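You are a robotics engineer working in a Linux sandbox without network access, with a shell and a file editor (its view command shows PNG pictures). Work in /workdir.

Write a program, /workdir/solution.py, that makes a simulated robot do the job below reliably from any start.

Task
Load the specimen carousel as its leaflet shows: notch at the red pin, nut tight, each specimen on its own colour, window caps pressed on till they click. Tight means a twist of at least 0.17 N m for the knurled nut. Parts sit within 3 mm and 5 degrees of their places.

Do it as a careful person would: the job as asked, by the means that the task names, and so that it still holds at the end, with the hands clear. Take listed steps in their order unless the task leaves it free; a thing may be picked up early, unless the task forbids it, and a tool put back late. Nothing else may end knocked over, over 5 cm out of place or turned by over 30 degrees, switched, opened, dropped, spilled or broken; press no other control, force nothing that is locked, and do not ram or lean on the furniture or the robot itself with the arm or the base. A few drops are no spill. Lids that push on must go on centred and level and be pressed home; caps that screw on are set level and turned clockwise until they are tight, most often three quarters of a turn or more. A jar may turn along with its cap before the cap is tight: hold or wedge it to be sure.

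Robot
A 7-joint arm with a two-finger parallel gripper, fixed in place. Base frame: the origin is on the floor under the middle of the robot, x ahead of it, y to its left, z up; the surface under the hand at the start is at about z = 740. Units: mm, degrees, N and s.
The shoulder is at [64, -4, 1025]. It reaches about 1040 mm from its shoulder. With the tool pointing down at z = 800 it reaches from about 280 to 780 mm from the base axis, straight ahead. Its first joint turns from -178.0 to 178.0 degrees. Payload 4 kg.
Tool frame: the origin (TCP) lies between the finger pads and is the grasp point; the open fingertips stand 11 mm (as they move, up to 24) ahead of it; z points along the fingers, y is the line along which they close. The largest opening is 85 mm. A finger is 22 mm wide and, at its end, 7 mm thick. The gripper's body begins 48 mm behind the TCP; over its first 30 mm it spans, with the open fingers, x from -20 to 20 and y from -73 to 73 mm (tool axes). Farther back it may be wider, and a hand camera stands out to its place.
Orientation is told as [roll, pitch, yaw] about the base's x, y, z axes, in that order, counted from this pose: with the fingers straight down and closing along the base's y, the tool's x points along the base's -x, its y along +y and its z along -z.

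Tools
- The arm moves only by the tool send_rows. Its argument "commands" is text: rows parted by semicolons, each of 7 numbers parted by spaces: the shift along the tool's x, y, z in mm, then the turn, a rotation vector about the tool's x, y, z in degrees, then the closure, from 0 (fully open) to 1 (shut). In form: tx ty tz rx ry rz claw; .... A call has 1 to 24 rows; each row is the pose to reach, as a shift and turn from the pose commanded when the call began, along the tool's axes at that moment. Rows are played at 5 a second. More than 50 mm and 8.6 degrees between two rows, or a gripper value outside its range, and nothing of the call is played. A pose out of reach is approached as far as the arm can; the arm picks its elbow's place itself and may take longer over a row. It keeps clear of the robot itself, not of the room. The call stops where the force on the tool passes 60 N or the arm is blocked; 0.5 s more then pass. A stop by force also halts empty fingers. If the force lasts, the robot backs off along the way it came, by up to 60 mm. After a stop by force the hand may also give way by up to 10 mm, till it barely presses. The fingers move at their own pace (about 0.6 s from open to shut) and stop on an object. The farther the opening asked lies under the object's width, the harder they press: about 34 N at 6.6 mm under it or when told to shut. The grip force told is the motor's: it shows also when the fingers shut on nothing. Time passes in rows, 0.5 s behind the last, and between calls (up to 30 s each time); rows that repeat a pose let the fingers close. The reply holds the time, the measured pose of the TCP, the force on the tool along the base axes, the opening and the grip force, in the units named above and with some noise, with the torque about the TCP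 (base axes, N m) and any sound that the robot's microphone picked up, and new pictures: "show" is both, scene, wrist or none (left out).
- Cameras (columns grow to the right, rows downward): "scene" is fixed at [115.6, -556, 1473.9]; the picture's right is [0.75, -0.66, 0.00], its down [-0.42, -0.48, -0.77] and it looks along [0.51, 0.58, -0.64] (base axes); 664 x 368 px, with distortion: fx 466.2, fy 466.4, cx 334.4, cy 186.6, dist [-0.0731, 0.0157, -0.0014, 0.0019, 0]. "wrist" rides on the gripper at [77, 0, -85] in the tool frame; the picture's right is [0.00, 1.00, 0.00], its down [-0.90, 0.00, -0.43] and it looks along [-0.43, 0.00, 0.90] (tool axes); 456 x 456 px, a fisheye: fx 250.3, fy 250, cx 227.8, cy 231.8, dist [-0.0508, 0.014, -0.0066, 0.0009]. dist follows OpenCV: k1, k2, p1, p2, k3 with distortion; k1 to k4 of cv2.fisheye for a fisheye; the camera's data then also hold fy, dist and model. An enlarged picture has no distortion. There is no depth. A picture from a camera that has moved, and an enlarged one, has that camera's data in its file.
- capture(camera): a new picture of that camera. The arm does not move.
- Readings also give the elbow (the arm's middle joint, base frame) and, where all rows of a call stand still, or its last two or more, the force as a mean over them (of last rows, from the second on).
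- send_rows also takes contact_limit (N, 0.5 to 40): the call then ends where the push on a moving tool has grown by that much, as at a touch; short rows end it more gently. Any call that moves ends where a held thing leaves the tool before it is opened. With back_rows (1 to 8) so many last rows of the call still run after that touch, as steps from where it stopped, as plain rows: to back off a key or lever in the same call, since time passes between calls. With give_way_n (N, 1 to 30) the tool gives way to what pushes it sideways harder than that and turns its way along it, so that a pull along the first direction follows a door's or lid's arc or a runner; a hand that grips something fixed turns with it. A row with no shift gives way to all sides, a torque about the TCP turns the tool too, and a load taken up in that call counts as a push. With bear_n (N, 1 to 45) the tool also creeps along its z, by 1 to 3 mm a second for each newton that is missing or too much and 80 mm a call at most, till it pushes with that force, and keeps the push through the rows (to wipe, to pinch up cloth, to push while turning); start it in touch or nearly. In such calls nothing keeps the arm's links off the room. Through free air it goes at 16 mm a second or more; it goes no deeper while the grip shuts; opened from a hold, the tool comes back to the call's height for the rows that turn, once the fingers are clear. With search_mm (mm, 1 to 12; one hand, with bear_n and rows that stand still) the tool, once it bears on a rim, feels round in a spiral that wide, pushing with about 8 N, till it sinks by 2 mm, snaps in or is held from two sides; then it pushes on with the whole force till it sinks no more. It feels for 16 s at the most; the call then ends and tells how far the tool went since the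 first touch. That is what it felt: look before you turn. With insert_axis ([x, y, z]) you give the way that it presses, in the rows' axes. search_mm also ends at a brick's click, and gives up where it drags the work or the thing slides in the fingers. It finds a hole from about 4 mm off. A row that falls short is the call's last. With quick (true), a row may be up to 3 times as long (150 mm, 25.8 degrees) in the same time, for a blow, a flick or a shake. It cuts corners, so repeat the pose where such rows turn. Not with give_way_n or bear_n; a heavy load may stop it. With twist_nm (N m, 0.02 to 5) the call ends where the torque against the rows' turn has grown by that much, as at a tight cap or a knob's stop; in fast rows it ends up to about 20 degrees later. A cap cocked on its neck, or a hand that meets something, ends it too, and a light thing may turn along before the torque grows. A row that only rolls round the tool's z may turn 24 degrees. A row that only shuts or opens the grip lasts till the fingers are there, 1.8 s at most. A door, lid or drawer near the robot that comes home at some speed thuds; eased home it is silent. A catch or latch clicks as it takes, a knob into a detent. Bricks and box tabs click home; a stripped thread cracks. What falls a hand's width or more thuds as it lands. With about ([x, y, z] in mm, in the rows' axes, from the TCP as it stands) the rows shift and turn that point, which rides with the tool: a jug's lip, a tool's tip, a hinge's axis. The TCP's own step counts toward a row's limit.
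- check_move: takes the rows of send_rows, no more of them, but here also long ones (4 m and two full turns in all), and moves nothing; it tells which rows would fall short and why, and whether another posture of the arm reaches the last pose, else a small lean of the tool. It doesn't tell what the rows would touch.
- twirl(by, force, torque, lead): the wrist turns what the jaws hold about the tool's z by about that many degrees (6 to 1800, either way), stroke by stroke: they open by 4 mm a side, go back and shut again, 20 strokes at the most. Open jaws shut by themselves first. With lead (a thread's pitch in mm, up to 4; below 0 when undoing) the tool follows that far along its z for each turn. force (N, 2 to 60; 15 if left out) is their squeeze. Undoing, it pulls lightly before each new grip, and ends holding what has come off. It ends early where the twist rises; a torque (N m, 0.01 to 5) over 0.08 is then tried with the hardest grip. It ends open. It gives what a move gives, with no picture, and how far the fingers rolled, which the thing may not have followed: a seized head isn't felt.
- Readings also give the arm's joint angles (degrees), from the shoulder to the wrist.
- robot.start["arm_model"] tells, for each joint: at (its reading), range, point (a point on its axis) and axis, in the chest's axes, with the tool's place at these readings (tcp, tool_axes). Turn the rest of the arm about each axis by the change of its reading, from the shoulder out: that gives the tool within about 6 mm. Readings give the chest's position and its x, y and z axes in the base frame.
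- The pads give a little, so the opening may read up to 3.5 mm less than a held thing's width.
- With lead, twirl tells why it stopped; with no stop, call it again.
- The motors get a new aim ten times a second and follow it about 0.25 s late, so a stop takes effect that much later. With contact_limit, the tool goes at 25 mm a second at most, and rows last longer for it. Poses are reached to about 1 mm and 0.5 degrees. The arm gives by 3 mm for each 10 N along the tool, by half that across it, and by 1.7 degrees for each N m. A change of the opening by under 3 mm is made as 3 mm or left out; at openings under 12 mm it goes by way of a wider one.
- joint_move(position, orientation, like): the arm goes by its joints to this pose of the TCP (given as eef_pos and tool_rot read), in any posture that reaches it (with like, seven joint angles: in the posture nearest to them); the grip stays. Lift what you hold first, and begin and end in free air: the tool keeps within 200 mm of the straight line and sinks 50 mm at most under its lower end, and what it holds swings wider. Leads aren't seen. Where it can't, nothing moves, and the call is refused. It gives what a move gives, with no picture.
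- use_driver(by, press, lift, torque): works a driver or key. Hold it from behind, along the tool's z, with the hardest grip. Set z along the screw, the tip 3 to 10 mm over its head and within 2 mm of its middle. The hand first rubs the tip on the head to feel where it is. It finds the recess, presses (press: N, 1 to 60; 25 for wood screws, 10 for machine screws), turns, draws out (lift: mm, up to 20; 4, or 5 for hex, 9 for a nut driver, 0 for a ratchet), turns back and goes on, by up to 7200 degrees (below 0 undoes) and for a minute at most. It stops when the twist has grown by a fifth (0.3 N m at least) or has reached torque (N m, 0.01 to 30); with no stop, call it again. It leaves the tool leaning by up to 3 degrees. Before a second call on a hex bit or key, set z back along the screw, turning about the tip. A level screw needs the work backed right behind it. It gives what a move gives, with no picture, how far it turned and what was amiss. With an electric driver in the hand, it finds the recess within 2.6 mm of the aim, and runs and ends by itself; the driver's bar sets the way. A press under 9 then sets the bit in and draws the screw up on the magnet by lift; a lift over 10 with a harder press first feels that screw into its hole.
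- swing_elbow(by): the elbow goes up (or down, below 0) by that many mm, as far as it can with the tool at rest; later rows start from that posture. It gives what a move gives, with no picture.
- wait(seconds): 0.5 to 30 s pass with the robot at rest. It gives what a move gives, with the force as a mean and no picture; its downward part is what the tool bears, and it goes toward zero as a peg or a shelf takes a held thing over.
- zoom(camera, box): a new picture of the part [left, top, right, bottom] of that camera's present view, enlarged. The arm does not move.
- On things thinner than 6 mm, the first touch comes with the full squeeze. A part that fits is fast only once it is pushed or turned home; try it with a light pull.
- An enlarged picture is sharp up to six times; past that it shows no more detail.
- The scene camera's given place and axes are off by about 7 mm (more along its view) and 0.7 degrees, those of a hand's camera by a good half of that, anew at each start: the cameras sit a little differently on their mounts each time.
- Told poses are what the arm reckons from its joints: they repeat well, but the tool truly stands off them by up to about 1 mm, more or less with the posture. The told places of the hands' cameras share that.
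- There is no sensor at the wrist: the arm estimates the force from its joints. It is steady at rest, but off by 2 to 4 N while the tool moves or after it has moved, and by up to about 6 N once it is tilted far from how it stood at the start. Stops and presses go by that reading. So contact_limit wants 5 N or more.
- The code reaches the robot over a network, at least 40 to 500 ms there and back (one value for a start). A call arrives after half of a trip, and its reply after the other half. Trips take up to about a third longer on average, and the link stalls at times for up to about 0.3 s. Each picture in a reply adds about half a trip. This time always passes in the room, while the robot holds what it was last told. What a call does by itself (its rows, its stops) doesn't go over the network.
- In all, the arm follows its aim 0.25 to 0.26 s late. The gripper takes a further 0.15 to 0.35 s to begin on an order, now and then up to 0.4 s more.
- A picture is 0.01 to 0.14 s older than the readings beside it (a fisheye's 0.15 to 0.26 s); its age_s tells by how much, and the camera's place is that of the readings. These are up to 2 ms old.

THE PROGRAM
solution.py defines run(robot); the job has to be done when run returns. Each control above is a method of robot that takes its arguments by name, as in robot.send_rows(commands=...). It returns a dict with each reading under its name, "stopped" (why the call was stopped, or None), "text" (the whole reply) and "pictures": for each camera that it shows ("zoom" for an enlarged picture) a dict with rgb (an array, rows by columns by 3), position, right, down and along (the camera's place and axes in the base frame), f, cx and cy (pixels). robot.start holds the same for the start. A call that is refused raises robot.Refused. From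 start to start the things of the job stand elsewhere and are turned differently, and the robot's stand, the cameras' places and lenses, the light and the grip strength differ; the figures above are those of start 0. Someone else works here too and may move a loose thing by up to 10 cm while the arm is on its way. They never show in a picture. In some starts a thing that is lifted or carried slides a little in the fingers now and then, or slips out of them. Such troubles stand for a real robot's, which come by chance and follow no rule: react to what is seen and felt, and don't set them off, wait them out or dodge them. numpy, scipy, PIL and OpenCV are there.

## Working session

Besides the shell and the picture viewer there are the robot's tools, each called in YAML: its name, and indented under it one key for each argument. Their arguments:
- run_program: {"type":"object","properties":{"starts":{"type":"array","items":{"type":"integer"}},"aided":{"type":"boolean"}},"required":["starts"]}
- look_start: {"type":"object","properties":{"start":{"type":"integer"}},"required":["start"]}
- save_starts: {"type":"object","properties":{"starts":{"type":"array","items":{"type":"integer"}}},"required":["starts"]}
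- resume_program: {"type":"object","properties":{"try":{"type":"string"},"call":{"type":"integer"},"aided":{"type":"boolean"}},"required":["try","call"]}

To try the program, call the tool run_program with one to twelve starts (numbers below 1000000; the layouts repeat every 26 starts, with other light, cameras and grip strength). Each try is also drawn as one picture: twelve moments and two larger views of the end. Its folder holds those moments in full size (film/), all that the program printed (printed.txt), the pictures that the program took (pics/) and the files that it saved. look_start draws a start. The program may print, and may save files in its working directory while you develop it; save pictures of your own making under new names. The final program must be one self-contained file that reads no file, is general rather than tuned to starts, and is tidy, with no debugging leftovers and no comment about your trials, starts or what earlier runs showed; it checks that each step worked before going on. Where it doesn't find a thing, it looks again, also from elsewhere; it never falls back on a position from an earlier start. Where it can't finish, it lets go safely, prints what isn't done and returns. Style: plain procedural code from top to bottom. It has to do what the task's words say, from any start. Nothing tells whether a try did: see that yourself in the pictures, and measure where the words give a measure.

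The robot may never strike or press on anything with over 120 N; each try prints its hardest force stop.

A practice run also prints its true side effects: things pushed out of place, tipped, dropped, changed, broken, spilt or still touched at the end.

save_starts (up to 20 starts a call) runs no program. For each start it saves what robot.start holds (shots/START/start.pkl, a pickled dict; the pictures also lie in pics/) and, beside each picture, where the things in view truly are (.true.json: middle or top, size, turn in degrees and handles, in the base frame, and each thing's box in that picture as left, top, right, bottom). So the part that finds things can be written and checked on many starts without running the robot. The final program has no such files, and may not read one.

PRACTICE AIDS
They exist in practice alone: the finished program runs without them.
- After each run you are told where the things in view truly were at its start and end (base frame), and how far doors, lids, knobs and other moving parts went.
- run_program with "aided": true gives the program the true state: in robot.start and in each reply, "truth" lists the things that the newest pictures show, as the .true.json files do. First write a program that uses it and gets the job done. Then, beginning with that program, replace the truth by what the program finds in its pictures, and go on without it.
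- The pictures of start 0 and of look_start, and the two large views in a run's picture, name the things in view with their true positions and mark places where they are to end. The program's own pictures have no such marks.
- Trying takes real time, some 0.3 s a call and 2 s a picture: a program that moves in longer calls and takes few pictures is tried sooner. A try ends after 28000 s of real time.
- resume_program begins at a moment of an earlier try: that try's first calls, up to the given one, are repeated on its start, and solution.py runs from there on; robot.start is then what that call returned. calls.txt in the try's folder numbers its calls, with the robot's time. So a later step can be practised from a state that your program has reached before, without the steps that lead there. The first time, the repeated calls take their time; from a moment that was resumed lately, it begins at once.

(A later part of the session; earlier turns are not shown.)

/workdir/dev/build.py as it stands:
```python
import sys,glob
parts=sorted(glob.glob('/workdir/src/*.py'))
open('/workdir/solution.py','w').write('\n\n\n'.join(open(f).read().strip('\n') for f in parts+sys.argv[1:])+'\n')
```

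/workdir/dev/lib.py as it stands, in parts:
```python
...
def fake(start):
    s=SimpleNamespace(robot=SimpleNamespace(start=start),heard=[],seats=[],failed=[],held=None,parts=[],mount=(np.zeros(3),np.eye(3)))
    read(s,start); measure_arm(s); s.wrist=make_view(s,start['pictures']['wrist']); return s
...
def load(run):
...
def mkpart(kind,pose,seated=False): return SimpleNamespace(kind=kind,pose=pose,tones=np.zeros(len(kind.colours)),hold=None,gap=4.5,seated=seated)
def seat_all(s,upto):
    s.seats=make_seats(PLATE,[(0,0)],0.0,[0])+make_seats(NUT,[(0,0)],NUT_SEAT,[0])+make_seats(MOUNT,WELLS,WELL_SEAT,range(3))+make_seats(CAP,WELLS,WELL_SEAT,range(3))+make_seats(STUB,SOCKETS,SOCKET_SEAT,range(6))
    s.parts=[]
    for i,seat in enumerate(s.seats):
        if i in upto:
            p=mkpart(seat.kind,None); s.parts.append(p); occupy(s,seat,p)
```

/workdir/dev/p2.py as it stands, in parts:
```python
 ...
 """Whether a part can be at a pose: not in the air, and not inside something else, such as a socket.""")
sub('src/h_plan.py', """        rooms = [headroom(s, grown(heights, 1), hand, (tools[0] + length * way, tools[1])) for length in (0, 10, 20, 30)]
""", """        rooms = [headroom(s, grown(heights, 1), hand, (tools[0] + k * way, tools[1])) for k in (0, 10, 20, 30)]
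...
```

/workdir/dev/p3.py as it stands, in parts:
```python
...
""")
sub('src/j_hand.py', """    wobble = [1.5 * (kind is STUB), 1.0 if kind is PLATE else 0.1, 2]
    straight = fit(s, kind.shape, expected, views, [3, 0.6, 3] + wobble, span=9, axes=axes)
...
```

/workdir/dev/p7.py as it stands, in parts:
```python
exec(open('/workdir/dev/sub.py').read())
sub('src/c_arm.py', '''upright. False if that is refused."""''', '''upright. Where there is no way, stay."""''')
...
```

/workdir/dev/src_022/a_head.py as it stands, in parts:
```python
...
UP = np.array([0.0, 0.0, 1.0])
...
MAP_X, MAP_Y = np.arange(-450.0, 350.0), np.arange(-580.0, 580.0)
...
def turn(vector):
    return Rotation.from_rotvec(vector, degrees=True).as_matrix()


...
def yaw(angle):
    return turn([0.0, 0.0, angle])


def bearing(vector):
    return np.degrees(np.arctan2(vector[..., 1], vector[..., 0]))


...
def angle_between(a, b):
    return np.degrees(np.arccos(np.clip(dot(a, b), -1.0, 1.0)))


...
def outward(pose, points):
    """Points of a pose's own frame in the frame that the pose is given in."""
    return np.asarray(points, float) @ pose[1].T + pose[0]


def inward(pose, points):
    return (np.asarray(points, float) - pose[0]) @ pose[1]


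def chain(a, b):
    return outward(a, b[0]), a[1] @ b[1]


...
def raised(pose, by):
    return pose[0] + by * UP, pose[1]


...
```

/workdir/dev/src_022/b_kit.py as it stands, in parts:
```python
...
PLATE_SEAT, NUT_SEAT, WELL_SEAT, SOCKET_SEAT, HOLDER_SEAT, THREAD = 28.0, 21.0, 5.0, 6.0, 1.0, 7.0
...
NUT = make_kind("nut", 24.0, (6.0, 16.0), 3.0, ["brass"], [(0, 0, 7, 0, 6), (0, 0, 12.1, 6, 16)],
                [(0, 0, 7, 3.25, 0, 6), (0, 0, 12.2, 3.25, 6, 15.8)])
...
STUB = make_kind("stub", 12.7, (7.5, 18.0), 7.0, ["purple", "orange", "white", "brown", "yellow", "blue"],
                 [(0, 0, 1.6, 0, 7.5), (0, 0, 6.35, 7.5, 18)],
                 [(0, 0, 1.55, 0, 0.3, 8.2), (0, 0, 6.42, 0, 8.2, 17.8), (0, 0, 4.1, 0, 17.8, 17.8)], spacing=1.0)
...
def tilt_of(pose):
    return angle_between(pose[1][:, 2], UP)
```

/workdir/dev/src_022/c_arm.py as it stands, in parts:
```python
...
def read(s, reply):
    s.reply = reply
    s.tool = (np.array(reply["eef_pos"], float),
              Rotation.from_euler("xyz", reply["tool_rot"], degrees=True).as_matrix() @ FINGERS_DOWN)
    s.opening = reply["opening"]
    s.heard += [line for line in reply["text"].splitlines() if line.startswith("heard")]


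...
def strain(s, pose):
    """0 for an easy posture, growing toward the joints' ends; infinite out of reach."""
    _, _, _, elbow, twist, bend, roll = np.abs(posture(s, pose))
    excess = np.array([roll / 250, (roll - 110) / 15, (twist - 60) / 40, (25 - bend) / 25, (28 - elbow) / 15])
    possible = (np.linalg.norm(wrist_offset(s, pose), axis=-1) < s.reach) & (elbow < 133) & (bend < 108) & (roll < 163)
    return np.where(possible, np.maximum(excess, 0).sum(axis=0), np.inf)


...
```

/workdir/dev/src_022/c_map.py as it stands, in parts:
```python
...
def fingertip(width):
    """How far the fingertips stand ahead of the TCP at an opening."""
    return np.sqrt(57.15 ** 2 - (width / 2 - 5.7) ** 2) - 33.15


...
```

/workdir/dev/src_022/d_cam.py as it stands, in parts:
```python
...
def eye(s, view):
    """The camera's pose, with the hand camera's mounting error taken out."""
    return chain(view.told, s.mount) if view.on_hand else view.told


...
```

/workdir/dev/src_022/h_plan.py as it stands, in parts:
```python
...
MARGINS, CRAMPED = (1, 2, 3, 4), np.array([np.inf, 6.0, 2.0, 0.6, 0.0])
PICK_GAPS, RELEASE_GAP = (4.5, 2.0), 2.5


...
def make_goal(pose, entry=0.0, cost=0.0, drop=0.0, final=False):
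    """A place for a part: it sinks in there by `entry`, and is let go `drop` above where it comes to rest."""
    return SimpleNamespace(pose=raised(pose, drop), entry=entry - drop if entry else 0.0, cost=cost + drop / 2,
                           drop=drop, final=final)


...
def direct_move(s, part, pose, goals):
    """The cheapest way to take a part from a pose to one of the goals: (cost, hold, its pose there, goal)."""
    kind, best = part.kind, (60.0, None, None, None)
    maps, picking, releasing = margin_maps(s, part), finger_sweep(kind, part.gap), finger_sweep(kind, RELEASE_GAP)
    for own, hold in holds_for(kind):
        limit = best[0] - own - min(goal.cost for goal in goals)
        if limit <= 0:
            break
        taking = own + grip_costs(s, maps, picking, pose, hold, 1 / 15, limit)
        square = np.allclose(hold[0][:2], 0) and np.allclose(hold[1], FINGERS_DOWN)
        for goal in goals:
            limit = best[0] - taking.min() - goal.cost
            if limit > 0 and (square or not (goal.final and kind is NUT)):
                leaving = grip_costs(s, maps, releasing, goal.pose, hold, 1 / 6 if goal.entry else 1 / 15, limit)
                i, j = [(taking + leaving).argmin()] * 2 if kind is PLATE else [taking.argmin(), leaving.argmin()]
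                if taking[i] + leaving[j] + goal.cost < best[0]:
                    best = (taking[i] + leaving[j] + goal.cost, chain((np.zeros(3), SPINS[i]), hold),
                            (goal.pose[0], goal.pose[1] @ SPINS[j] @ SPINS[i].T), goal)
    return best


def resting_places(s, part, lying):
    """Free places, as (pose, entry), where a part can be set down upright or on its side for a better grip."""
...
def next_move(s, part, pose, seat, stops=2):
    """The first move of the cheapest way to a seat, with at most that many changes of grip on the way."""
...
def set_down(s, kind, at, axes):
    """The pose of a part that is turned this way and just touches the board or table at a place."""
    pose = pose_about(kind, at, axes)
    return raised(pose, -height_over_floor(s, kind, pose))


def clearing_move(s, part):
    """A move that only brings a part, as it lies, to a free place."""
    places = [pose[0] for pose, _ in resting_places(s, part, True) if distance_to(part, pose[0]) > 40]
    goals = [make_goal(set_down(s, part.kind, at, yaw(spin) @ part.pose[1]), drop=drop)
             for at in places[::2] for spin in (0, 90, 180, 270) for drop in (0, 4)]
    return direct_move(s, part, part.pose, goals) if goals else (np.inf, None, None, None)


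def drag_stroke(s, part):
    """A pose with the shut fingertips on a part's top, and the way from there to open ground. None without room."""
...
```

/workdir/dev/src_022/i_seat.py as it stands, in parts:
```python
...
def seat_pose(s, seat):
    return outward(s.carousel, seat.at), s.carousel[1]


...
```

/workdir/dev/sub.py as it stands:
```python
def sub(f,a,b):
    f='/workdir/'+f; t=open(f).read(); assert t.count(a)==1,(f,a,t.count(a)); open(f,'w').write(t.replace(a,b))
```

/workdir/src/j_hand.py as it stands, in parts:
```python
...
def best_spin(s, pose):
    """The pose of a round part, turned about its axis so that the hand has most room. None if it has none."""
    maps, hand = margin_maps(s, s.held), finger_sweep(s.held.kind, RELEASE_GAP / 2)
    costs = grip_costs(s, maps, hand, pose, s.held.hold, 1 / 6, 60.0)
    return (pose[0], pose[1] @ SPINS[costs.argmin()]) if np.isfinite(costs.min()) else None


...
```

```bash
cd /workdir && cat > dev/t_flip.py <<'E'
exec(open('/workdir/dev/lib.py').read())
def world(st=20,board=(652,50,0)):
    s=fake(pickle.load(open(f'/workdir/shots/{st}/start.pkl','rb')))
    s.board=s.stand=(np.array([*board[:2],752.]),yaw(board[2])); s.leaflets=np.full(len(MAP_Y),175.0)
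    s.carousel=raised(s.stand,PLATE_SEAT); return s
def desc(s,part,move):
    cost,hold,pose,goal=move
    if goal is None: return f'NO PLAN {cost}'
    A,B=chain(part.pose,hold),chain(pose,hold); k=part.kind
    x,_,z=inward(hold,np.mean(k.band)*UP)
    return (f"{cost:4.1f} tilt {tilt_of(part.pose):3.0f} pitch {angle_between(hold[1][:,2],-UP):3.0f} across {x:4.1f} depth {fingertip(k.width)-z:4.1f} lean {angle_between(A[1][:,2],-UP):2.0f}/{angle_between(B[1][:,2],-UP):2.0f} strain {strain(s,A):.1f}/{strain(s,B):.1f} "
      +('seat' if goal.final else f'park {inward(s.board,goal.pose[0]).round()} {tilt_of(goal.pose):.0f} drop {goal.drop}'))
def solve(s,part,seat):
    for n in range(5):
        t0=time.time()
        for gap in PICK_GAPS:
            part.gap=gap
            move=next_move(s,part,part.pose,raised(seat_pose(s,seat),THREAD*(part.kind is NUT)))
            if move[3]: break
        print('    ',desc(s,part,move),round(time.time()-t0,1),flush=True)
        if not move[3] or move[3].final: return
        part.pose=raised(move[2],-move[3].drop)
if __name__=='__main__':
  for i in range(8,14):
    s=world(); seat_all(s,[k for k in range(14) if k!=i])
    part=mkpart(STUB,set_down(s,STUB,outward(s.board,[-215,0,0]),turn([180.,0,0]))); s.parts.append(part)
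    print('socket',i-8, 'direct upright from holder', direct_move(s,part,(outward(s.board,[-90,-115,1]),np.eye(3)),[make_goal(seat_pose(s,s.seats[i]),7,final=True)])[0])
    solve(s,part,s.seats[i])
E
python dev/t_flip.py
```

```text
socket 0 direct upright from holder 10.236556344985663
     NO PLAN 60.0 79.3
socket 1 direct upright from holder 10.200467038897841
     NO PLAN 60.0 77.1
socket 2 direct upright from holder 4.612271060571896
     57.2 tilt 180 pitch 120 across -10.0 depth  2.0 lean 60/30 strain 4.0/0.1 park [-215.    9.    5.] 90 drop 11 17.5
     27.0 tilt  90 pitch  90 across  0.0 depth  3.0 lean  0/ 0 strain 0.3/0.0 park [ 28. 203.   6.] 90 drop 0 14.5
     19.9 tilt  90 pitch  30 across -7.5 depth  2.0 lean 60/30 strain 0.0/0.2 seat 14.7
socket 3 direct upright from holder 4.760294557144064
     58.3 tilt 180 pitch 120 across -10.0 depth  2.0 lean 60/30 strain 4.0/0.1 park [-215.    9.    5.] 90 drop 11 18.7
     27.0 tilt  90 pitch  90 across  0.0 depth  3.0 lean  0/ 0 strain 0.3/0.0 park [ 28. 203.   6.] 90 drop 0 14.6
     19.9 tilt  90 pitch  30 across -7.5 depth  2.0 lean 60/30 strain 0.0/0.3 seat 14.3
socket 4 direct upright from holder 4.801104137755918
     59.3 tilt 180 pitch 120 across -10.0 depth  2.0 lean 60/30 strain 4.0/0.1 park [-215.    9.    5.] 90 drop 11 18.4
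     27.1 tilt  90 pitch  90 across  0.0 depth  3.0 lean  0/ 0 strain 0.3/0.0 park [ 28. 203.   6.] 90 drop 0 15.4
     20.0 tilt  90 pitch  30 across -7.5 depth  2.0 lean 60/30 strain 0.0/0.3 seat 14.9
socket 5 direct upright from holder 4.575948510800453
     57.3 tilt 180 pitch 120 across -10.0 depth  2.0 lean 60/30 strain 4.0/0.1 park [-215.    9.    5.] 90 drop 11 17.6
     27.0 tilt  90 pitch  90 across  0.0 depth  3.0 lean  0/ 0 strain 0.3/0.0 park [ 28. 203.   6.] 90 drop 0 14.5
     19.9 tilt  90 pitch  30 across -7.5 depth  2.0 lean 60/30 strain 0.0/0.2 seat 14.6
```

```bash
cd /workdir && nproc && free -g | head -2 && python - <<'E'
import json,glob
for st in range(26):
    T={}
    for f in glob.glob(f'/workdir/shots/{st}/pics/*.true.json'):
        for t in json.load(open(f))['things']: T[(t['name'],tuple(t['centre']))]=t
    print(st,[(t['name'].split()[-1],t['tilt']) for t in T.values() if t.get('tilt',0)>2])
E
cat > dev/t_flip2.py <<'E'
__name__='x'
exec(open('/workdir/dev/t_flip.py').read())
s=world(); i=8; seat_all(s,[k for k in range(14) if k!=i])
part=mkpart(STUB,set_down(s,STUB,outward(s.board,[-215,0,0]),turn([180.,0,0]))); s.parts.append(part)
inv=part.pose
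L=resting_places(s,part,True); H=resting_places(s,part,False)
for place,_ in L:
    part.pose=inv
    print('lying at',inward(s.board,place[0]).round(),bearing(place[1][:,2]).round())
    print('   from inverted',desc(s,part,direct_move(s,part,inv,[make_goal(place,0,0,d) for d in (0,4,8,11)])))
    part.pose=place
    print('   to seat',desc(s,part,direct_move(s,part,place,[make_goal(seat_pose(s,s.seats[i]),7,final=True)])))
    for h,e in H: print('   to holder',desc(s,part,direct_move(s,part,place,[make_goal(h,e,0,d) for d in (0,3)])))
E
python dev/t_flip2.py
```

```text
2
               total        used        free      shared  buff/cache   available
Mem:               3           0           3           0           0           3
0 [('stub', 180)]
1 []
2 []
3 [('mount', 90), ('cap', 31)]
4 []
5 []
6 [('cap', 28)]
7 [('cap', 31)]
8 [('cap', 26)]
9 [('stub', 90)]
10 []
11 []
12 [('mount', 90)]
13 []
14 [('stub', 90), ('stub', 180)]
15 [('mount', 37), ('mount', 36), ('stub', 90)]
16 []
17 []
18 [('stub', 90)]
19 [('cap', 31)]
20 [('stub', 180), ('cap', 33)]
21 []
22 [('stub', 90)]
23 [('mount', 90), ('stub', 180)]
24 [('mount', 32), ('cap', 35)]
25 []
lying at [-212.   -9.   -6.] 108.0
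   from inverted 22.9 tilt 180 pitch 120 across -10.0 depth  2.0 lean 60/30 strain 4.0/0.1 park [-212.   -9.    5.] 90 drop 11
   to seat NO PLAN 60.0
   to holder 26.0 tilt  90 pitch  45 across  5.0 depth  1.0 lean 45/45 strain 0.1/0.0 park [ -20. -175.    4.] 0 drop 3
   to holder 26.1 tilt  90 pitch  45 across  5.0 depth  1.0 lean 45/45 strain 0.1/0.0 park [ -90. -175.    4.] 0 drop 3
lying at [-215.    9.   -6.] -92.0
   from inverted 22.9 tilt 180 pitch 120 across -10.0 depth  2.0 lean 60/30 strain 4.0/0.1 park [-215.    9.    5.] 90 drop 11
   to seat NO PLAN 60.0
   to holder 26.0 tilt  90 pitch  45 across  5.0 depth  1.0 lean 45/45 strain 0.1/0.0 park [ -20. -175.    4.] 0 drop 3
   to holder 26.1 tilt  90 pitch  45 across  5.0 depth  1.0 lean 45/45 strain 0.1/0.0 park [ -90. -175.    4.] 0 drop 3
lying at [ 28. 203.   6.] -158.0
   from inverted NO PLAN 60.0
   to seat NO PLAN 60.0
   to holder 19.8 tilt  90 pitch  30 across -7.5 depth  2.0 lean 60/30 strain 0.0/0.2 park [ -20. -175.    1.] 0 drop 0
   to holder 19.7 tilt  90 pitch  30 across -7.5 depth  2.0 lean 60/30 strain 0.0/0.1 park [ -90. -175.    1.] 0 drop 0
lying at [ 29. 197.   6.] 162.0
   from inverted NO PLAN 60.0
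   to seat NO PLAN 60.0
   to holder 24.7 tilt  90 pitch  30 across -7.5 depth  2.0 lean 60/30 strain 4.9/0.2 park [ -20. -175.    1.] 0 drop 0
   to holder 24.6 tilt  90 pitch  30 across -7.5 depth  2.0 lean 60/30 strain 4.9/0.1 park [ -90. -175.    1.] 0 drop 0
```

```bash
cd /workdir && python - <<'E'
exec(open('/workdir/dev/sub.py').read())
sub('src/h_plan.py', "kind, best = part.kind, (60.0, None, None, None)", "kind, best = part.kind, (DEAREST, None, None, None)")
sub('src/h_plan.py', "PICK_GAPS, RELEASE_GAP = (4.5, 2.0), 2.5", "PICK_GAPS, RELEASE_GAP = (4.5, 2.0), 2.5\nDEAREST = 120.0")
sub('src/j_hand.py', "1 / 6, 60.0)", "1 / 6, DEAREST)")
E
cat > dev/t_cover.py <<'E'
__name__='x'
exec(open('/workdir/dev/t_flip.py').read())
_dm=direct_move; _C={}
def direct_move(s,part,pose,goals):
    key=(s.key,part.gap,pose[0].round(1).tobytes(),pose[1].round(3).tobytes(),tuple((g.pose[0].round(1).tobytes(),g.pose[1].round(3).tobytes(),round(g.cost,2),g.final) for g in goals))
    if key not in _C: _C[key]=_dm(s,part,pose,goals)
    return _C[key]
def solve(s,part,seat):
    for n in range(7):
        t0=time.time(); tag=''
        for gap in PICK_GAPS:
            part.gap=gap
            move=next_move(s,part,part.pose,raised(seat_pose(s,seat),THREAD*(part.kind is NUT)))
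            if move[3]: break
        if not move[3]: move=clearing_move(s,part); tag='CLEARING'
        print('    ',tag,desc(s,part,move),round(time.time()-t0,1),flush=True)
        if not move[3]: print('     FAILED, drag', bool(drag_stroke(s,part))); return
        if move[3].final: return
        part.pose=raised(move[2],-move[3].drop)
    print('     LOOPS')
BOARDS=[(652,50,0),(702,50,0),(496,-425,-45),(652,150,0),(652,-50,0)]
def case(b,i,at,axes):
    s=world(20,BOARDS[b]); last={1:1,2:4,3:4,4:4,5:7,6:7,7:7}.get(i,13)
    seat_all(s,[k for k in range(last+1) if k!=i]); s.key=(b,i); k=s.seats[i].kind
    part=mkpart(k,set_down(s,k,outward(s.board,[*at,0]),s.board[1]@axes)); s.parts.append(part)
    print('board',BOARDS[b],k.name,i,'at',np.round(at),'tilt',round(tilt_of(part.pose)),'heading',round(bearing(axes[:,2])),flush=True)
    solve(s,part,s.seats[i])
if sys.argv[1]=='a':
    for b in map(int,sys.argv[2:]):
        for i in (8,9,10,12,1,2,3,5,6): case(b,i,(-215,0),turn([180.,0,0]))
E
export OMP_NUM_THREADS=1 OPENBLAS_NUM_THREADS=1
(python dev/t_cover.py a 0 2 > /tmp/cov0.txt 2>&1 &); (python dev/t_cover.py a 1 3 > /tmp/cov1.txt 2>&1 &); sleep 560; cat /tmp/cov0.txt /tmp/cov1.txt
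```

```text
board (652, 50, 0) stub 8 at [-215    0] tilt 180 heading -90
      67.2 tilt 180 pitch 120 across -10.0 depth  2.0 lean 60/30 strain 4.0/0.1 park [-212.   -9.    5.] 90 drop 11 18.2
      40.2 tilt  90 pitch  45 across  5.0 depth  1.0 lean 45/45 strain 0.1/0.0 park [ -20. -175.    4.] 0 drop 3 1.8
      10.2 tilt   0 pitch   0 across  0.0 depth  2.0 lean  0/ 0 strain 0.0/0.3 seat 3.1
board (652, 50, 0) stub 9 at [-215    0] tilt 180 heading -90
      67.1 tilt 180 pitch 120 across -10.0 depth  2.0 lean 60/30 strain 4.0/0.1 park [-215.    9.    5.] 90 drop 11 17.3
      40.2 tilt  90 pitch  45 across  5.0 depth  1.0 lean 45/45 strain 0.1/0.0 park [ -20. -175.    4.] 0 drop 3 1.6
      10.2 tilt   0 pitch   0 across  0.0 depth  2.0 lean  0/ 0 strain 0.0/0.2 seat 3.0
board (652, 50, 0) stub 10 at [-215    0] tilt 180 heading -90
      57.2 tilt 180 pitch 120 across -10.0 depth  2.0 lean 60/30 strain 4.0/0.1 park [-215.    9.    5.] 90 drop 11 12.3
      27.0 tilt  90 pitch  90 across  0.0 depth  3.0 lean  0/ 0 strain 0.3/0.0 park [ 28. 203.   6.] 90 drop 0 1.5
      19.9 tilt  90 pitch  30 across -7.5 depth  2.0 lean 60/30 strain 0.0/0.2 seat 1.3
board (652, 50, 0) stub 12 at [-215    0] tilt 180 heading -90
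      59.3 tilt 180 pitch 120 across -10.0 depth  2.0 lean 60/30 strain 4.0/0.1 park [-215.    9.    5.] 90 drop 11 12.6
      27.1 tilt  90 pitch  90 across  0.0 depth  3.0 lean  0/ 0 strain 0.3/0.0 park [ 28. 203.   6.] 90 drop 0 1.5
      20.0 tilt  90 pitch  30 across -7.5 depth  2.0 lean 60/30 strain 0.0/0.3 seat 1.4
board (652, 50, 0) nut 1 at [-215    0] tilt 180 heading -90
      40.5 tilt 180 pitch 120 across -10.0 depth  2.0 lean 60/30 strain 4.0/0.1 park [-215.    8.    4.] 90 drop 4 11.4
      16.3 tilt  90 pitch  60 across -0.0 depth  2.0 lean 30/60 strain 0.1/0.0 park [ 20. 200.   3.] 0 drop 3 1.8
       0.5 tilt   0 pitch   0 across  0.0 depth  7.0 lean  0/ 0 strain 0.0/0.0 seat 0.2
board (652, 50, 0) mount 2 at [-215    0] tilt 180 heading -90
      34.3 tilt 180 pitch 120 across -7.5 depth  3.0 lean 60/30 strain 4.0/0.1 park [-215.    9.    4.] 90 drop 4 21.0
      16.3 tilt  90 pitch  60 across -2.5 depth  3.0 lean 30/60 strain 0.1/0.0 park [ 20. 200.   3.] 0 drop 3 2.4
       2.7 tilt   0 pitch   0 across  0.0 depth -0.0 lean  0/ 0 strain 0.0/0.0 seat 1.7
board (652, 50, 0) mount 3 at [-215    0] tilt 180 heading -90
      34.3 tilt 180 pitch 120 across -7.5 depth  3.0 lean 60/30 strain 4.0/0.1 park [-212.   -9.    4.] 90 drop 4 19.7
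      16.2 tilt  90 pitch  60 across -2.5 depth  3.0 lean 30/60 strain 0.1/0.0 park [ 20. 200.   3.] 0 drop 3 2.3
       2.7 tilt   0 pitch   0 across  0.0 depth -0.0 lean  0/ 0 strain 0.0/0.0 seat 1.6
board (652, 50, 0) cap 5 at [-215    0] tilt 180 heading -90
      30.0 tilt 180 pitch 135 across  5.0 depth  2.0 lean 45/45 strain 0.0/3.8 park [-212.  -10.    5.] 90 drop 0 24.5
      14.3 tilt  90 pitch  60 across -5.0 depth  2.0 lean 30/60 strain 0.1/0.0 park [ 20. 200.   0.] 0 drop 0 2.5
       2.2 tilt   0 pitch   0 across  2.5 depth  1.0 lean  0/ 0 strain 0.0/0.3 seat 1.0
board (652, 50, 0) cap 6 at [-215    0] tilt 180 heading -90
      29.3 tilt 180 pitch 135 across  5.0 depth  2.0 lean 45/45 strain 0.0/3.8 park [-212.  -10.    5.] 90 drop 0 20.3
      13.5 tilt  90 pitch  60 across -5.0 depth  2.0 lean 30/60 strain 0.1/0.0 park [ 20. 200.   0.] 0 drop 0 2.3
       1.5 tilt   0 pitch   0 across  0.0 depth  1.0 lean  0/ 0 strain 0.0/0.2 seat 0.7
board (496, -425, -45) stub 8 at [-215    0] tilt 180 heading -90
      67.0 tilt 180 pitch 120 across -10.0 depth  2.0 lean 60/30 strain 3.9/0.1 park [-213.   -9.    5.] 90 drop 11 17.3
      40.2 tilt  90 pitch  45 across  5.0 depth  1.0 lean 45/45 strain 0.1/0.0 park [ -20. -175.    4.] 0 drop 3 1.7
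      10.2 tilt   0 pitch   0 across  0.0 depth  2.0 lean  0/ 0 strain 0.0/0.2 seat 3.1
board (496, -425, -45) stub 9 at [-215    0] tilt 180 heading -90
      67.0 tilt 180 pitch 120 across -10.0 depth  2.0 lean 60/30 strain 3.9/0.1 park [-213.   -9.    5.] 90 drop 11 17.7
      40.2 tilt  90 pitch  45 across  5.0 depth  1.0 lean 45/45 strain 0.1/0.0 park [ -20. -175.    4.] 0 drop 3 1.9
      10.2 tilt   0 pitch   0 across  0.0 depth  2.0 lean  0/ 0 strain 0.0/0.2 seat 2.6
board (496, -425, -45) stub 10 at [-215    0] tilt 180 heading -90
      57.0 tilt 180 pitch 120 across -10.0 depth  2.0 lean 60/30 strain 3.9/0.1 park [-213.   -9.    5.] 90 drop 11 12.5
      27.0 tilt  90 pitch  90 across  0.0 depth  3.0 lean  0/ 0 strain 0.3/0.0 park [ 29. 203.   6.] 90 drop 0 2.2
      19.9 tilt  90 pitch  30 across -7.5 depth  2.0 lean 60/30 strain 0.0/0.2 seat 1.4
board (496, -425, -45) stub 12 at [-215    0] tilt 180 heading -90
      58.5 tilt 180 pitch 120 across -10.0 depth  2.0 lean 60/30 strain 3.9/0.1 park [-213.   -9.    5.] 90 drop 11 14.5
      27.0 tilt  90 pitch  90 across  0.0 depth  3.0 lean  0/ 0 strain 0.3/0.0 park [ 29. 203.   6.] 90 drop 0 1.5
      20.0 tilt  90 pitch  30 across -7.5 depth  2.0 lean 60/30 strain 0.0/0.3 seat 1.2
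board (496, -425, -45) nut 1 at [-215    0] tilt 180 heading -90
      40.4 tilt 180 pitch 120 across -10.0 depth  2.0 lean 60/30 strain 3.9/0.1 park [-213.   -8.    4.] 90 drop 4 13.4
      16.3 tilt  90 pitch  60 across  0.0 depth  2.0 lean 30/60 strain 0.1/0.0 park [ 20. 200.   3.] 0 drop 3 2.2
       0.5 tilt   0 pitch   0 across  0.0 depth  7.0 lean  0/ 0 strain 0.0/0.0 seat 0.2
board (496, -425, -45) mount 2 at [-215    0] tilt 180 heading -90
      34.2 tilt 180 pitch 120 across -7.5 depth  3.0 lean 60/30 strain 3.9/0.1 park [-213.   -9.    4.] 90 drop 4 23.4
      16.3 tilt  90 pitch  60 across -2.5 depth  3.0 lean 30/60 strain 0.1/0.0 park [ 20. 200.   3.] 0 drop 3 2.7
       2.7 tilt   0 pitch   0 across  0.0 depth  0.0 lean  0/ 0 strain 0.0/0.0 seat 1.7
board (496, -425, -45) mount 3 at [-215    0] tilt 180 heading -90
      34.2 tilt 180 pitch 120 across -7.5 depth  3.0 lean 60/30 strain 3.9/0.1 park [-213.   -9.    4.] 90 drop 4 23.0
      16.3 tilt  90 pitch  60 across -2.5 depth  3.0 lean 30/60 strain 0.1/0.0 park [ 20. 200.   3.] 0 drop 3 2.3
       2.7 tilt   0 pitch   0 across  0.0 depth  0.0 lean  0/ 0 strain 0.0/0.0 seat 1.7
board (496, -425, -45) cap 5 at [-215    0] tilt 180 heading -90
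      29.9 tilt 180 pitch 135 across  5.0 depth  2.0 lean 45/45 strain 0.0/3.7 park [-213.  -10.    5.] 90 drop 0 21.1
      14.3 tilt  90 pitch  60 across -5.0 depth  2.0 lean 30/60 strain 0.1/0.0 park [ 20. 200.   0.] 0 drop 0 2.5
       2.2 tilt   0 pitch   0 across  2.5 depth  1.0 lean  0/ 0 strain 0.0/0.3 seat 1.2
board (496, -425, -45) cap 6 at [-215    0] tilt 180 heading -90
      29.2 tilt 180 pitch 135 across  5.0 depth  2.0 lean 45/45 strain 0.0/3.7 park [-213.  -10.    5.] 90 drop 0 19.6
      13.6 tilt  90 pitch  60 across -5.0 depth  2.0 lean 30/60 strain 0.1/0.0 park [ 20. 200.   0.] 0 drop 0 2.6
       1.5 tilt   0 pitch   0 across  0.0 depth  1.0 lean  0/ 0 strain 0.0/0.2 seat 0.7
board (702, 50, 0) stub 8 at [-215    0] tilt 180 heading -90
      64.8 tilt 180 pitch 120 across -10.0 depth  2.0 lean 60/30 strain 3.6/0.1 park [-212.   -9.    5.] 90 drop 11 18.7
      38.2 tilt  90 pitch  30 across -7.5 depth  2.0 lean 60/30 strain 4.1/0.2 park [ -90. -175.    1.] 0 drop 0 1.8
      10.2 tilt   0 pitch   0 across  0.0 depth  2.0 lean  0/ 0 strain 0.0/0.3 seat 3.0
board (702, 50, 0) stub 9 at [-215    0] tilt 180 heading -90
      64.7 tilt 180 pitch 120 across -10.0 depth  2.0 lean 60/30 strain 3.6/0.1 park [-212.   -9.    5.] 90 drop 11 17.4
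      38.2 tilt  90 pitch  30 across -7.5 depth  2.0 lean 60/30 strain 4.1/0.2 park [ -90. -175.    1.] 0 drop 0 1.7
      10.2 tilt   0 pitch   0 across  0.0 depth  2.0 lean  0/ 0 strain 0.0/0.2 seat 2.9
board (702, 50, 0) stub 10 at [-215    0] tilt 180 heading -90
      50.6 tilt 180 pitch 120 across -10.0 depth  2.0 lean 60/30 strain 3.6/0.1 park [-212.   -9.    5.] 90 drop 11 12.6
      24.1 tilt  90 pitch  30 across -7.5 depth  2.0 lean 60/30 strain 4.1/0.3 seat 1.4
board (702, 50, 0) stub 12 at [-215    0] tilt 180 heading -90
      50.7 tilt 180 pitch 120 across -10.0 depth  2.0 lean 60/30 strain 3.6/0.1 park [-212.   -9.    5.] 90 drop 11 13.1
      24.1 tilt  90 pitch  30 across -7.5 depth  2.0 lean 60/30 strain 4.1/0.3 seat 1.5
board (702, 50, 0) nut 1 at [-215    0] tilt 180 heading -90
      40.3 tilt 180 pitch 120 across -10.0 depth  2.0 lean 60/30 strain 3.6/0.1 park [-213.   -8.    4.] 90 drop 4 12.0
      16.4 tilt  90 pitch  60 across  0.0 depth  2.0 lean 30/60 strain 0.2/0.0 park [ 20. 200.   3.] 0 drop 3 1.9
       0.6 tilt   0 pitch   0 across  0.0 depth  7.0 lean  0/ 0 strain 0.0/0.0 seat 0.2
board (702, 50, 0) mount 2 at [-215    0] tilt 180 heading -90
      34.1 tilt 180 pitch 120 across -7.5 depth  3.0 lean 60/30 strain 3.6/0.1 park [-212.   -9.    4.] 90 drop 4 22.0
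      16.4 tilt  90 pitch  60 across -2.5 depth  3.0 lean 30/60 strain 0.2/0.0 park [ 20. 200.   3.] 0 drop 3 2.7
       2.8 tilt   0 pitch   0 across  0.0 depth  0.0 lean  0/ 0 strain 0.0/0.0 seat 1.4
board (702, 50, 0) mount 3 at [-215    0] tilt 180 heading -90
      34.1 tilt 180 pitch 120 across -7.5 depth  3.0 lean 60/30 strain 3.6/0.1 park [-212.   -9.    4.] 90 drop 4 21.1
      16.4 tilt  90 pitch  60 across -2.5 depth  3.0 lean 30/60 strain 0.2/0.0 park [ 20. 200.   3.] 0 drop 3 2.4
       2.8 tilt   0 pitch   0 across  0.0 depth  0.0 lean  0/ 0 strain 0.0/0.0 seat 1.4
board (702, 50, 0) cap 5 at [-215    0] tilt 180 heading -90
      29.7 tilt 180 pitch 135 across  5.0 depth  2.0 lean 45/45 strain 0.0/3.4 park [-212.  -10.    5.] 90 drop 0 22.1
      14.3 tilt  90 pitch  60 across -5.0 depth  2.0 lean 30/60 strain 0.2/0.0 park [ 20. 200.   0.] 0 drop 0 2.9
       2.3 tilt   0 pitch   0 across  2.5 depth  1.0 lean  0/ 0 strain 0.0/0.3 seat 0.9
board (702, 50, 0) cap 6 at [-215    0] tilt 180 heading -90
      29.0 tilt 180 pitch 135 across  5.0 depth  2.0 lean 45/45 strain 0.0/3.4 park [-212.  -10.    5.] 90 drop 0 20.4
      13.7 tilt  90 pitch  60 across -5.0 depth  2.0 lean 30/60 strain 0.2/0.0 park [ 20. 200.   0.] 0 drop 0 2.7
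       1.6 tilt   0 pitch   0 across  0.0 depth  1.0 lean  0/ 0 strain 0.0/0.2 seat 0.6
board (652, 150, 0) stub 8 at [-215    0] tilt 180 heading -90
      67.1 tilt 180 pitch 120 across -10.0 depth  2.0 lean 60/30 strain 3.8/0.1 park [-210.   -8.    5.] 90 drop 11 17.4
      40.3 tilt  90 pitch  45 across  5.0 depth  1.0 lean 45/45 strain 0.1/0.0 park [ -20. -175.    4.] 0 drop 3 1.6
      10.3 tilt   0 pitch   0 across  0.0 depth  2.0 lean  0/ 0 strain 0.0/0.3 seat 2.9
board (652, 150, 0) stub 9 at [-215    0] tilt 180 heading -90
      67.0 tilt 180 pitch 120 across -10.0 depth  2.0 lean 60/30 strain 3.8/0.1 park [-210.   -8.    5.] 90 drop 11 18.1
      40.2 tilt  90 pitch  45 across  5.0 depth  1.0 lean 45/45 strain 0.1/0.0 park [ -20. -175.    4.] 0 drop 3 1.7
      10.2 tilt   0 pitch   0 across  0.0 depth  2.0 lean  0/ 0 strain 0.0/0.2 seat 2.8
board (652, 150, 0) stub 10 at [-215    0] tilt 180 heading -90
      56.8 tilt 180 pitch 120 across -10.0 depth  2.0 lean 60/30 strain 3.8/0.1 park [-210.   -8.    5.] 90 drop 11 14.8
      27.0 tilt  90 pitch  90 across  0.0 depth  3.0 lean  0/ 0 strain 0.3/0.0 park [ 28. 204.   6.] 90 drop 0 1.4
      19.9 tilt  90 pitch  30 across -7.5 depth  2.0 lean 60/30 strain 0.0/0.2 seat 1.4
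board (652, 150, 0) stub 12 at [-215    0] tilt 180 heading -90
      55.7 tilt 180 pitch 120 across -10.0 depth  2.0 lean 60/30 strain 3.8/0.1 park [-210.   -8.    5.] 90 drop 11 12.8
      27.2 tilt  90 pitch  90 across  0.0 depth  3.0 lean  0/ 0 strain 0.3/0.0 park [ 28. 204.   6.] 90 drop 0 1.4
      20.1 tilt  90 pitch  30 across -7.5 depth  2.0 lean 60/30 strain 0.0/0.5 seat 1.2
board (652, 150, 0) nut 1 at [-215    0] tilt 180 heading -90
      40.3 tilt 180 pitch 120 across -10.0 depth  2.0 lean 60/30 strain 3.8/0.1 park [-211.   -7.    4.] 90 drop 4 12.4
      16.3 tilt  90 pitch  60 across  0.0 depth  2.0 lean 30/60 strain 0.1/0.0 park [ 20. 200.   3.] 0 drop 3 1.7
       0.5 tilt   0 pitch   0 across  0.0 depth  7.0 lean  0/ 0 strain 0.0/0.0 seat 0.1
board (652, 150, 0) mount 2 at [-215    0] tilt 180 heading -90
      34.2 tilt 180 pitch 120 across -7.5 depth  3.0 lean 60/30 strain 3.8/0.1 park [-210.   -8.    4.] 90 drop 4 23.1
      16.3 tilt  90 pitch  60 across -2.5 depth  3.0 lean 30/60 strain 0.1/0.0 park [ 20. 200.   3.] 0 drop 3 3.1
       2.8 tilt   0 pitch   0 across  0.0 depth  0.0 lean  0/ 0 strain 0.0/0.0 seat 1.7
board (652, 150, 0) mount 3 at [-215    0] tilt 180 heading -90
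      34.2 tilt 180 pitch 120 across -7.5 depth  3.0 lean 60/30 strain 3.8/0.1 park [-210.   -8.    4.] 90 drop 4 21.9
      16.3 tilt  90 pitch  60 across -2.5 depth  3.0 lean 30/60 strain 0.1/0.0 park [ 20. 200.   3.] 0 drop 3 2.3
       2.7 tilt   0 pitch   0 across  0.0 depth  0.0 lean  0/ 0 strain 0.0/0.0 seat 1.6
board (652, 150, 0) cap 5 at [-215    0] tilt 180 heading -90
      29.8 tilt 180 pitch 135 across  5.0 depth  2.0 lean 45/45 strain 0.0/3.6 park [-210.   -9.    5.] 90 drop 0 21.0
      14.3 tilt  90 pitch  60 across -5.0 depth  2.0 lean 30/60 strain 0.1/0.0 park [ 20. 200.   0.] 0 drop 0 2.9
       2.3 tilt   0 pitch   0 across  2.5 depth  1.0 lean  0/ 0 strain 0.0/0.3 seat 1.0
board (652, 150, 0) cap 6 at [-215    0] tilt 180 heading -90
      29.0 tilt 180 pitch 135 across  5.0 depth  2.0 lean 45/45 strain 0.0/3.6 park [-210.   -9.    5.] 90 drop 0 19.7
      13.5 tilt  90 pitch  60 across -5.0 depth  2.0 lean 30/60 strain 0.1/0.0 park [ 20. 200.   0.] 0 drop 0 2.6
       1.5 tilt   0 pitch   0 across  0.0 depth  1.0 lean  0/ 0 strain 0.0/0.1 seat 0.8
```

```bash
cd /workdir; python dev/build.py dev/dbg.py; cat dev/ev.sh dev/inject.py dev/resume.py
```

```text
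#!/bin/bash
# ev.sh run t0 t1 : condensed trace
grep -E "plan |inspect\)|find_again |comb |survey  |left the tool|glide failed|has_room.*False|set_aside|heard: thud|INJECT|SLID|False \(|nudge|search_mm|Error|looks_home.*False" /workdir/runs/$1/trace.txt | grep -v "= None (find_again\|= None (comb\|= None (set_aside\|= None (inspect" | sed -e 's/  */ /g' -e 's/; the commanded.*//' -e 's/survey .*/survey/' -e 's/comb .*/comb/' | awk -v a=${2:-0} -v b=${3:-99999} '$1>=a && $1<=b' | cut -c1-${4:-210}

# ---- practice only: drop parts near the carousel on purpose to exercise the recovery
_travel = travel
_I = SimpleNamespace(rng=None, count=0)
_CHANCE = {"plate": 0.25, "nut": 0.4, "mount": 0.25, "cap": 0.2, "stub": 0.45}
def travel(s, goal):
    if _I.rng is None: _I.rng = np.random.default_rng(int(abs(s.robot.start["pictures"]["wrist"]["rgb"].sum())))
    far = lambda p: np.linalg.norm((p[0] - s.stand[0])[:2])
    if s.held and far(goal) < 70 and far(s.aim) > 70 and _I.rng.random() < _CHANCE[s.held.kind.name] and _I.count < 7:
        if s.held.kind is PLATE: _CHANCE['plate'] /= 2
        _I.count += 1
        rows = route(s, goal)
        fine = [r for a, b in zip([s.aim] + rows, rows) for r in between(s, a, b, 6.0)]
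        k = _I.rng.choice([i for i, r in enumerate(fine) if far(r) < (140 if s.held.kind is PLATE else 95)])
        j = min(range(len(rows)), key=lambda i: np.linalg.norm(rows[i][0] - fine[k][0]))
        glide(s, rows[:j] + [fine[k]] * 2)
        _log("INJECT", _pose(pose_in_hand(s))); _D.events.append(f"{s.reply['t']:.0f}:INJECT({s.held.kind.name} R{far(s.tool):.0f})")
        move_fingers(s, s.held.kind.width + 8); glide(s, [raised(s.aim, 12), raised(s.aim, 24)]); move_fingers(s, 0.0)
        return False
    return _travel(s, goal)

# ---- practice only: go on from a moment of an earlier try, with its measured state
def _restore(s):
    for k, x in _STATE.items(): setattr(s, k, (np.array(x[0]), np.array(x[1])) if isinstance(x, tuple) else np.array(x, np.float32 if k == "gain" else float))
    _D.s = s
    s.seats = make_seats(PLATE, [(0, 0)], 0.0, [0]); p = SimpleNamespace(kind=PLATE, tones=np.zeros(1), hold=None, gap=None)
    s.parts = [p]; occupy(s, s.seats[0], p); withdraw(s)
    views = view_carousel(s); measure_carousel(s, views)
    s.seats += make_seats(NUT, [(0, 0)], NUT_SEAT, [0]) + make_seats(MOUNT, WELLS, WELL_SEAT, [0, 2, 1]) + make_seats(CAP, WELLS, WELL_SEAT, range(3)) + make_seats(STUB, SOCKETS, SOCKET_SEAT, range(6))
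    for i, seat in enumerate(s.seats[1:], 1):
        if i in _FILLED:
            p = SimpleNamespace(kind=seat.kind, tones=np.zeros(len(seat.kind.colours)), hold=None, gap=None); s.parts.append(p); occupy(s, seat, p); seat.fast = True
    take_stock(s, survey(s, SURVEYS[0]))
def load_carousel(s):
    _restore(s)
    return _task(s)
def _task(s):
    for kind in KINDS:
        if not fill(s, kind): return [kind.name]
    return [] if final_check(s) else ["check"]
_ma = measure_arm
def measure_arm(s):
    s.robot.start = dict(s.robot.start, **_MODEL); _ma(s)
_run1 = _run
def _run(robot):
    robot.start = dict(robot.start, pictures=robot.capture(camera="wrist")["pictures"]); _run1(robot)
```

run_program:
  starts: [20,23,24]
  aided: true

```text
start 20: the program ran to its end; ended at 1465 s after 538 calls; force stops 0; side effects: none; picture: runs/025_start20/film.png
truly, at the start (base frame, mm): carousel plate middle [704.0, 265.0, 762.0], turned -65.0 degrees; polished mount middle [577.0, 240.0, 761.0], turned -90.0 degrees; polished mount middle [502.0, 234.0, 749.0], turned -20.0 degrees; polished mount middle [577.0, 305.0, 761.0], turned -90.0 degrees; tall stub middle [488.0, -171.0, 749.0], turned 31.0 degrees; tall stub middle [823.0, 74.0, 749.0], turned -71.0 degrees; tall stub middle [548.0, -222.0, 761.0], turned 93.0 degrees; tall stub middle [459.0, -214.0, 749.0], turned 179.0 degrees; tall stub middle [575.0, -110.0, 761.0], turned 51.0 degrees; tall stub middle [724.0, 148.0, 761.0], turned 45.0 degrees; knurled nut middle [763.0, 142.0, 760.0], turned -131.0 degrees; window cap middle [775.0, -58.0, 762.0], turned 67.0 degrees; window cap middle [722.0, -147.0, 762.0], turned -87.0 degrees; window cap middle [731.0, -270.0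, 758.0], turned -157.0 degrees; loading stand middle [652.0, 50.0, 781.0], turned -90.0 degrees; carousel kit board middle [652.0, 50.0, 750.0], turned -90.0 degrees
truly, at the end (base frame, mm): carousel plate middle [653.0, 50.0, 790.0], turned -90.0 degrees; polished mount middle [613.0, 50.0, 794.0], turned -110.0 degrees; polished mount middle [673.0, 16.0, 794.0], turned -25.0 degrees; polished mount middle [673.0, 85.0, 794.0], turned -117.0 degrees; tall stub middle [619.0, 16.0, 795.0], turned -4.0 degrees; tall stub middle [640.0, 4.0, 795.0], turned -76.0 degrees; tall stub middle [695.0, 40.0, 795.0], turned 153.0 degrees; tall stub middle [694.0, 62.0, 795.0], turned 172.0 degrees; tall stub middle [640.0, 97.0, 795.0], turned 61.0 degrees; tall stub middle [619.0, 84.0, 795.0], turned 95.0 degrees; knurled nut middle [652.0, 50.0, 809.0], turned -152.0 degrees; window cap middle [613.0, 50.0, 795.0], turned -10.0 degrees; window cap middle [673.0, 16.0, 795.0], turned 21.0 degrees; window cap middle [673.0, 85.0, 795.0], turned -137.0 degrees; loading stand middle [652.0, 50.0, 781.0], turned -90.0 degrees; carousel kit board middle [652.0, 50.0, 750.0], turned -90.0 degrees
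The carousel is loaded.
t=1464 583:search(mount); 584:insert(mount); 609:search(mount); 672:slid(mount); 702:row 7: left ; 702:put(cap); 752:find_again(cap); 767:row 6: left ; 767:put(cap); 804:find_again(cap); 920:find_again(cap); 964:row 4: left ; 1009:slid(cap); 1034:find_again(cap); 1070:row 4: left ; 1303:slid(stub); 1332:find_again(stub); 1395:search(stub); 1408:find_again(stub)

start 23: the program ran to its end; ended at 1459 s after 542 calls; force stops 0; side effects: none; picture: runs/025_start23/film.png
truly, at the start (base frame, mm): carousel plate middle [704.0, 215.0, 762.0], turned -65.0 degrees; polished mount middle [577.0, 190.0, 761.0], turned -90.0 degrees; polished mount middle [486.0, 127.0, 752.0], turned -87.0 degrees; polished mount middle [502.0, 313.0, 749.0], turned 18.0 degrees; tall stub middle [627.0, -264.0, 761.0], turned 72.0 degrees; tall stub middle [578.0, -281.0, 761.0], turned -60.0 degrees; tall stub middle [631.0, -201.0, 761.0], turned -14.0 degrees; tall stub middle [548.0, -166.0, 761.0], turned 141.0 degrees; tall stub middle [499.0, -120.0, 749.0], turned -133.0 degrees; knurled nut middle [655.0, 99.0, 760.0], turned -36.0 degrees; window cap middle [752.0, -60.0, 762.0], turned 99.0 degrees; window cap middle [748.0, -186.0, 762.0], turned 82.0 degrees; window cap middle [739.0, -243.0, 762.0], turned 84.0 degrees
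truly, at the end (base frame, mm): carousel plate middle [653.0, -1.0, 790.0], turned -91.0 degrees; polished mount middle [613.0, 0.0, 794.0], turned -103.0 degrees; polished mount middle [672.0, -35.0, 794.0], turned -62.0 degrees; polished mount middle [674.0, 34.0, 794.0], turned 21.0 degrees; tall stub middle [619.0, -34.0, 795.0], turned 42.0 degrees; tall stub middle [640.0, -47.0, 795.0], turned -118.0 degrees; tall stub middle [694.0, -13.0, 795.0], turned 3.0 degrees; tall stub middle [695.0, 10.0, 795.0], turned -60.0 degrees; tall stub middle [641.0, 46.0, 795.0], turned 162.0 degrees; tall stub middle [619.0, 33.0, 795.0], turned -63.0 degrees; knurled nut middle [653.0, 0.0, 809.0], turned -64.0 degrees; window cap middle [673.0, 34.0, 795.0], turned 33.0 degrees; window cap middle [672.0, -36.0, 795.0], turned 170.0 degrees; window cap middle [613.0, 0.0, 795.0], turned 160.0 degrees; loading stand middle [653.0, 0.0, 781.0], turned -90.0 degrees; carousel kit board middle [652.0, 0.0, 750.0], turned -90.0 degrees
The carousel is loaded.
t=1459 593:find_again(mount); 652:find_again(mount); 764:row 4: left ; 1019:find_again(stub); 1070:row 21: left; 1070:put(stub); 1119:find_again(stub); 1191:find_again(stub); 1252:find_again(stub); 1342:find_again(stub); 1391:find_again(stub)

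start 24: the program ran to its end; ended at 1107 s after 443 calls; force stops 0; side effects: none; picture: runs/025_start24/film.png
truly, at the start (base frame, mm): carousel plate middle [704.0, 215.0, 762.0], turned -65.0 degrees; polished mount middle [528.0, 149.0, 761.0], turned -118.0 degrees; polished mount middle [577.0, 125.0, 761.0], turned -90.0 degrees; polished mount middle [503.0, 282.0, 754.0], turned 25.0 degrees; tall stub middle [638.0, -334.0, 749.0], turned 69.0 degrees; tall stub middle [817.0, -150.0, 749.0], turned 50.0 degrees; tall stub middle [545.0, -330.0, 749.0], turned 114.0 degrees; tall stub middle [472.0, -178.0, 749.0], turned -178.0 degrees; tall stub middle [601.0, -192.0, 761.0], turned -88.0 degrees; tall stub middle [777.0, 99.0, 761.0], turned -146.0 degrees; knurled nut middle [722.0, 100.0, 760.0], turned -90.0 degrees; window cap middle [729.0, -103.0, 762.0], turned 146.0 degrees; window cap middle [709.0, -171.0, 762.0], turned -124.0 degrees; window cap middle [739.0, -319.0, 758.0], turned 154.0 degrees; loading stand middle [652.0, 0.0, 781.0], turned -90.0 degrees; carousel kit board middle [652.0, 0.0, 750.0], turned -90.0 degrees
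truly, at the end (base frame, mm): carousel plate middle [653.0, -1.0, 790.0], turned -90.0 degrees; polished mount middle [613.0, -1.0, 794.0], turned -133.0 degrees; polished mount middle [673.0, -35.0, 794.0], turned -110.0 degrees; polished mount middle [673.0, 34.0, 794.0], turned -11.0 degrees; tall stub middle [619.0, -35.0, 795.0], turned 24.0 degrees; tall stub middle [641.0, -47.0, 795.0], turned 52.0 degrees; tall stub middle [694.0, -12.0, 795.0], turned -101.0 degrees; tall stub middle [694.0, 11.0, 795.0], turned -173.0 degrees; tall stub middle [640.0, 46.0, 795.0], turned -68.0 degrees; tall stub middle [619.0, 33.0, 795.0], turned -82.0 degrees; knurled nut middle [653.0, 0.0, 809.0], turned -150.0 degrees; window cap middle [673.0, 34.0, 795.0], turned 86.0 degrees; window cap middle [673.0, -35.0, 795.0], turned -44.0 degrees; window cap middle [613.0, -1.0, 795.0], turned 174.0 degrees; loading stand middle [653.0, 0.0, 781.0], turned -90.0 degrees; carousel kit board middle [652.0, 0.0, 750.0], turned -90.0 degrees
The carousel is loaded.
t=1107 200:row 7: left ; 200:put(plate); 268:find_again(plate); 632:row 12: left; 632:put(mount); 672:find_again(mount); 834:find_again(cap); 931:has_room(stub); 931:best_spin(stub)
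```

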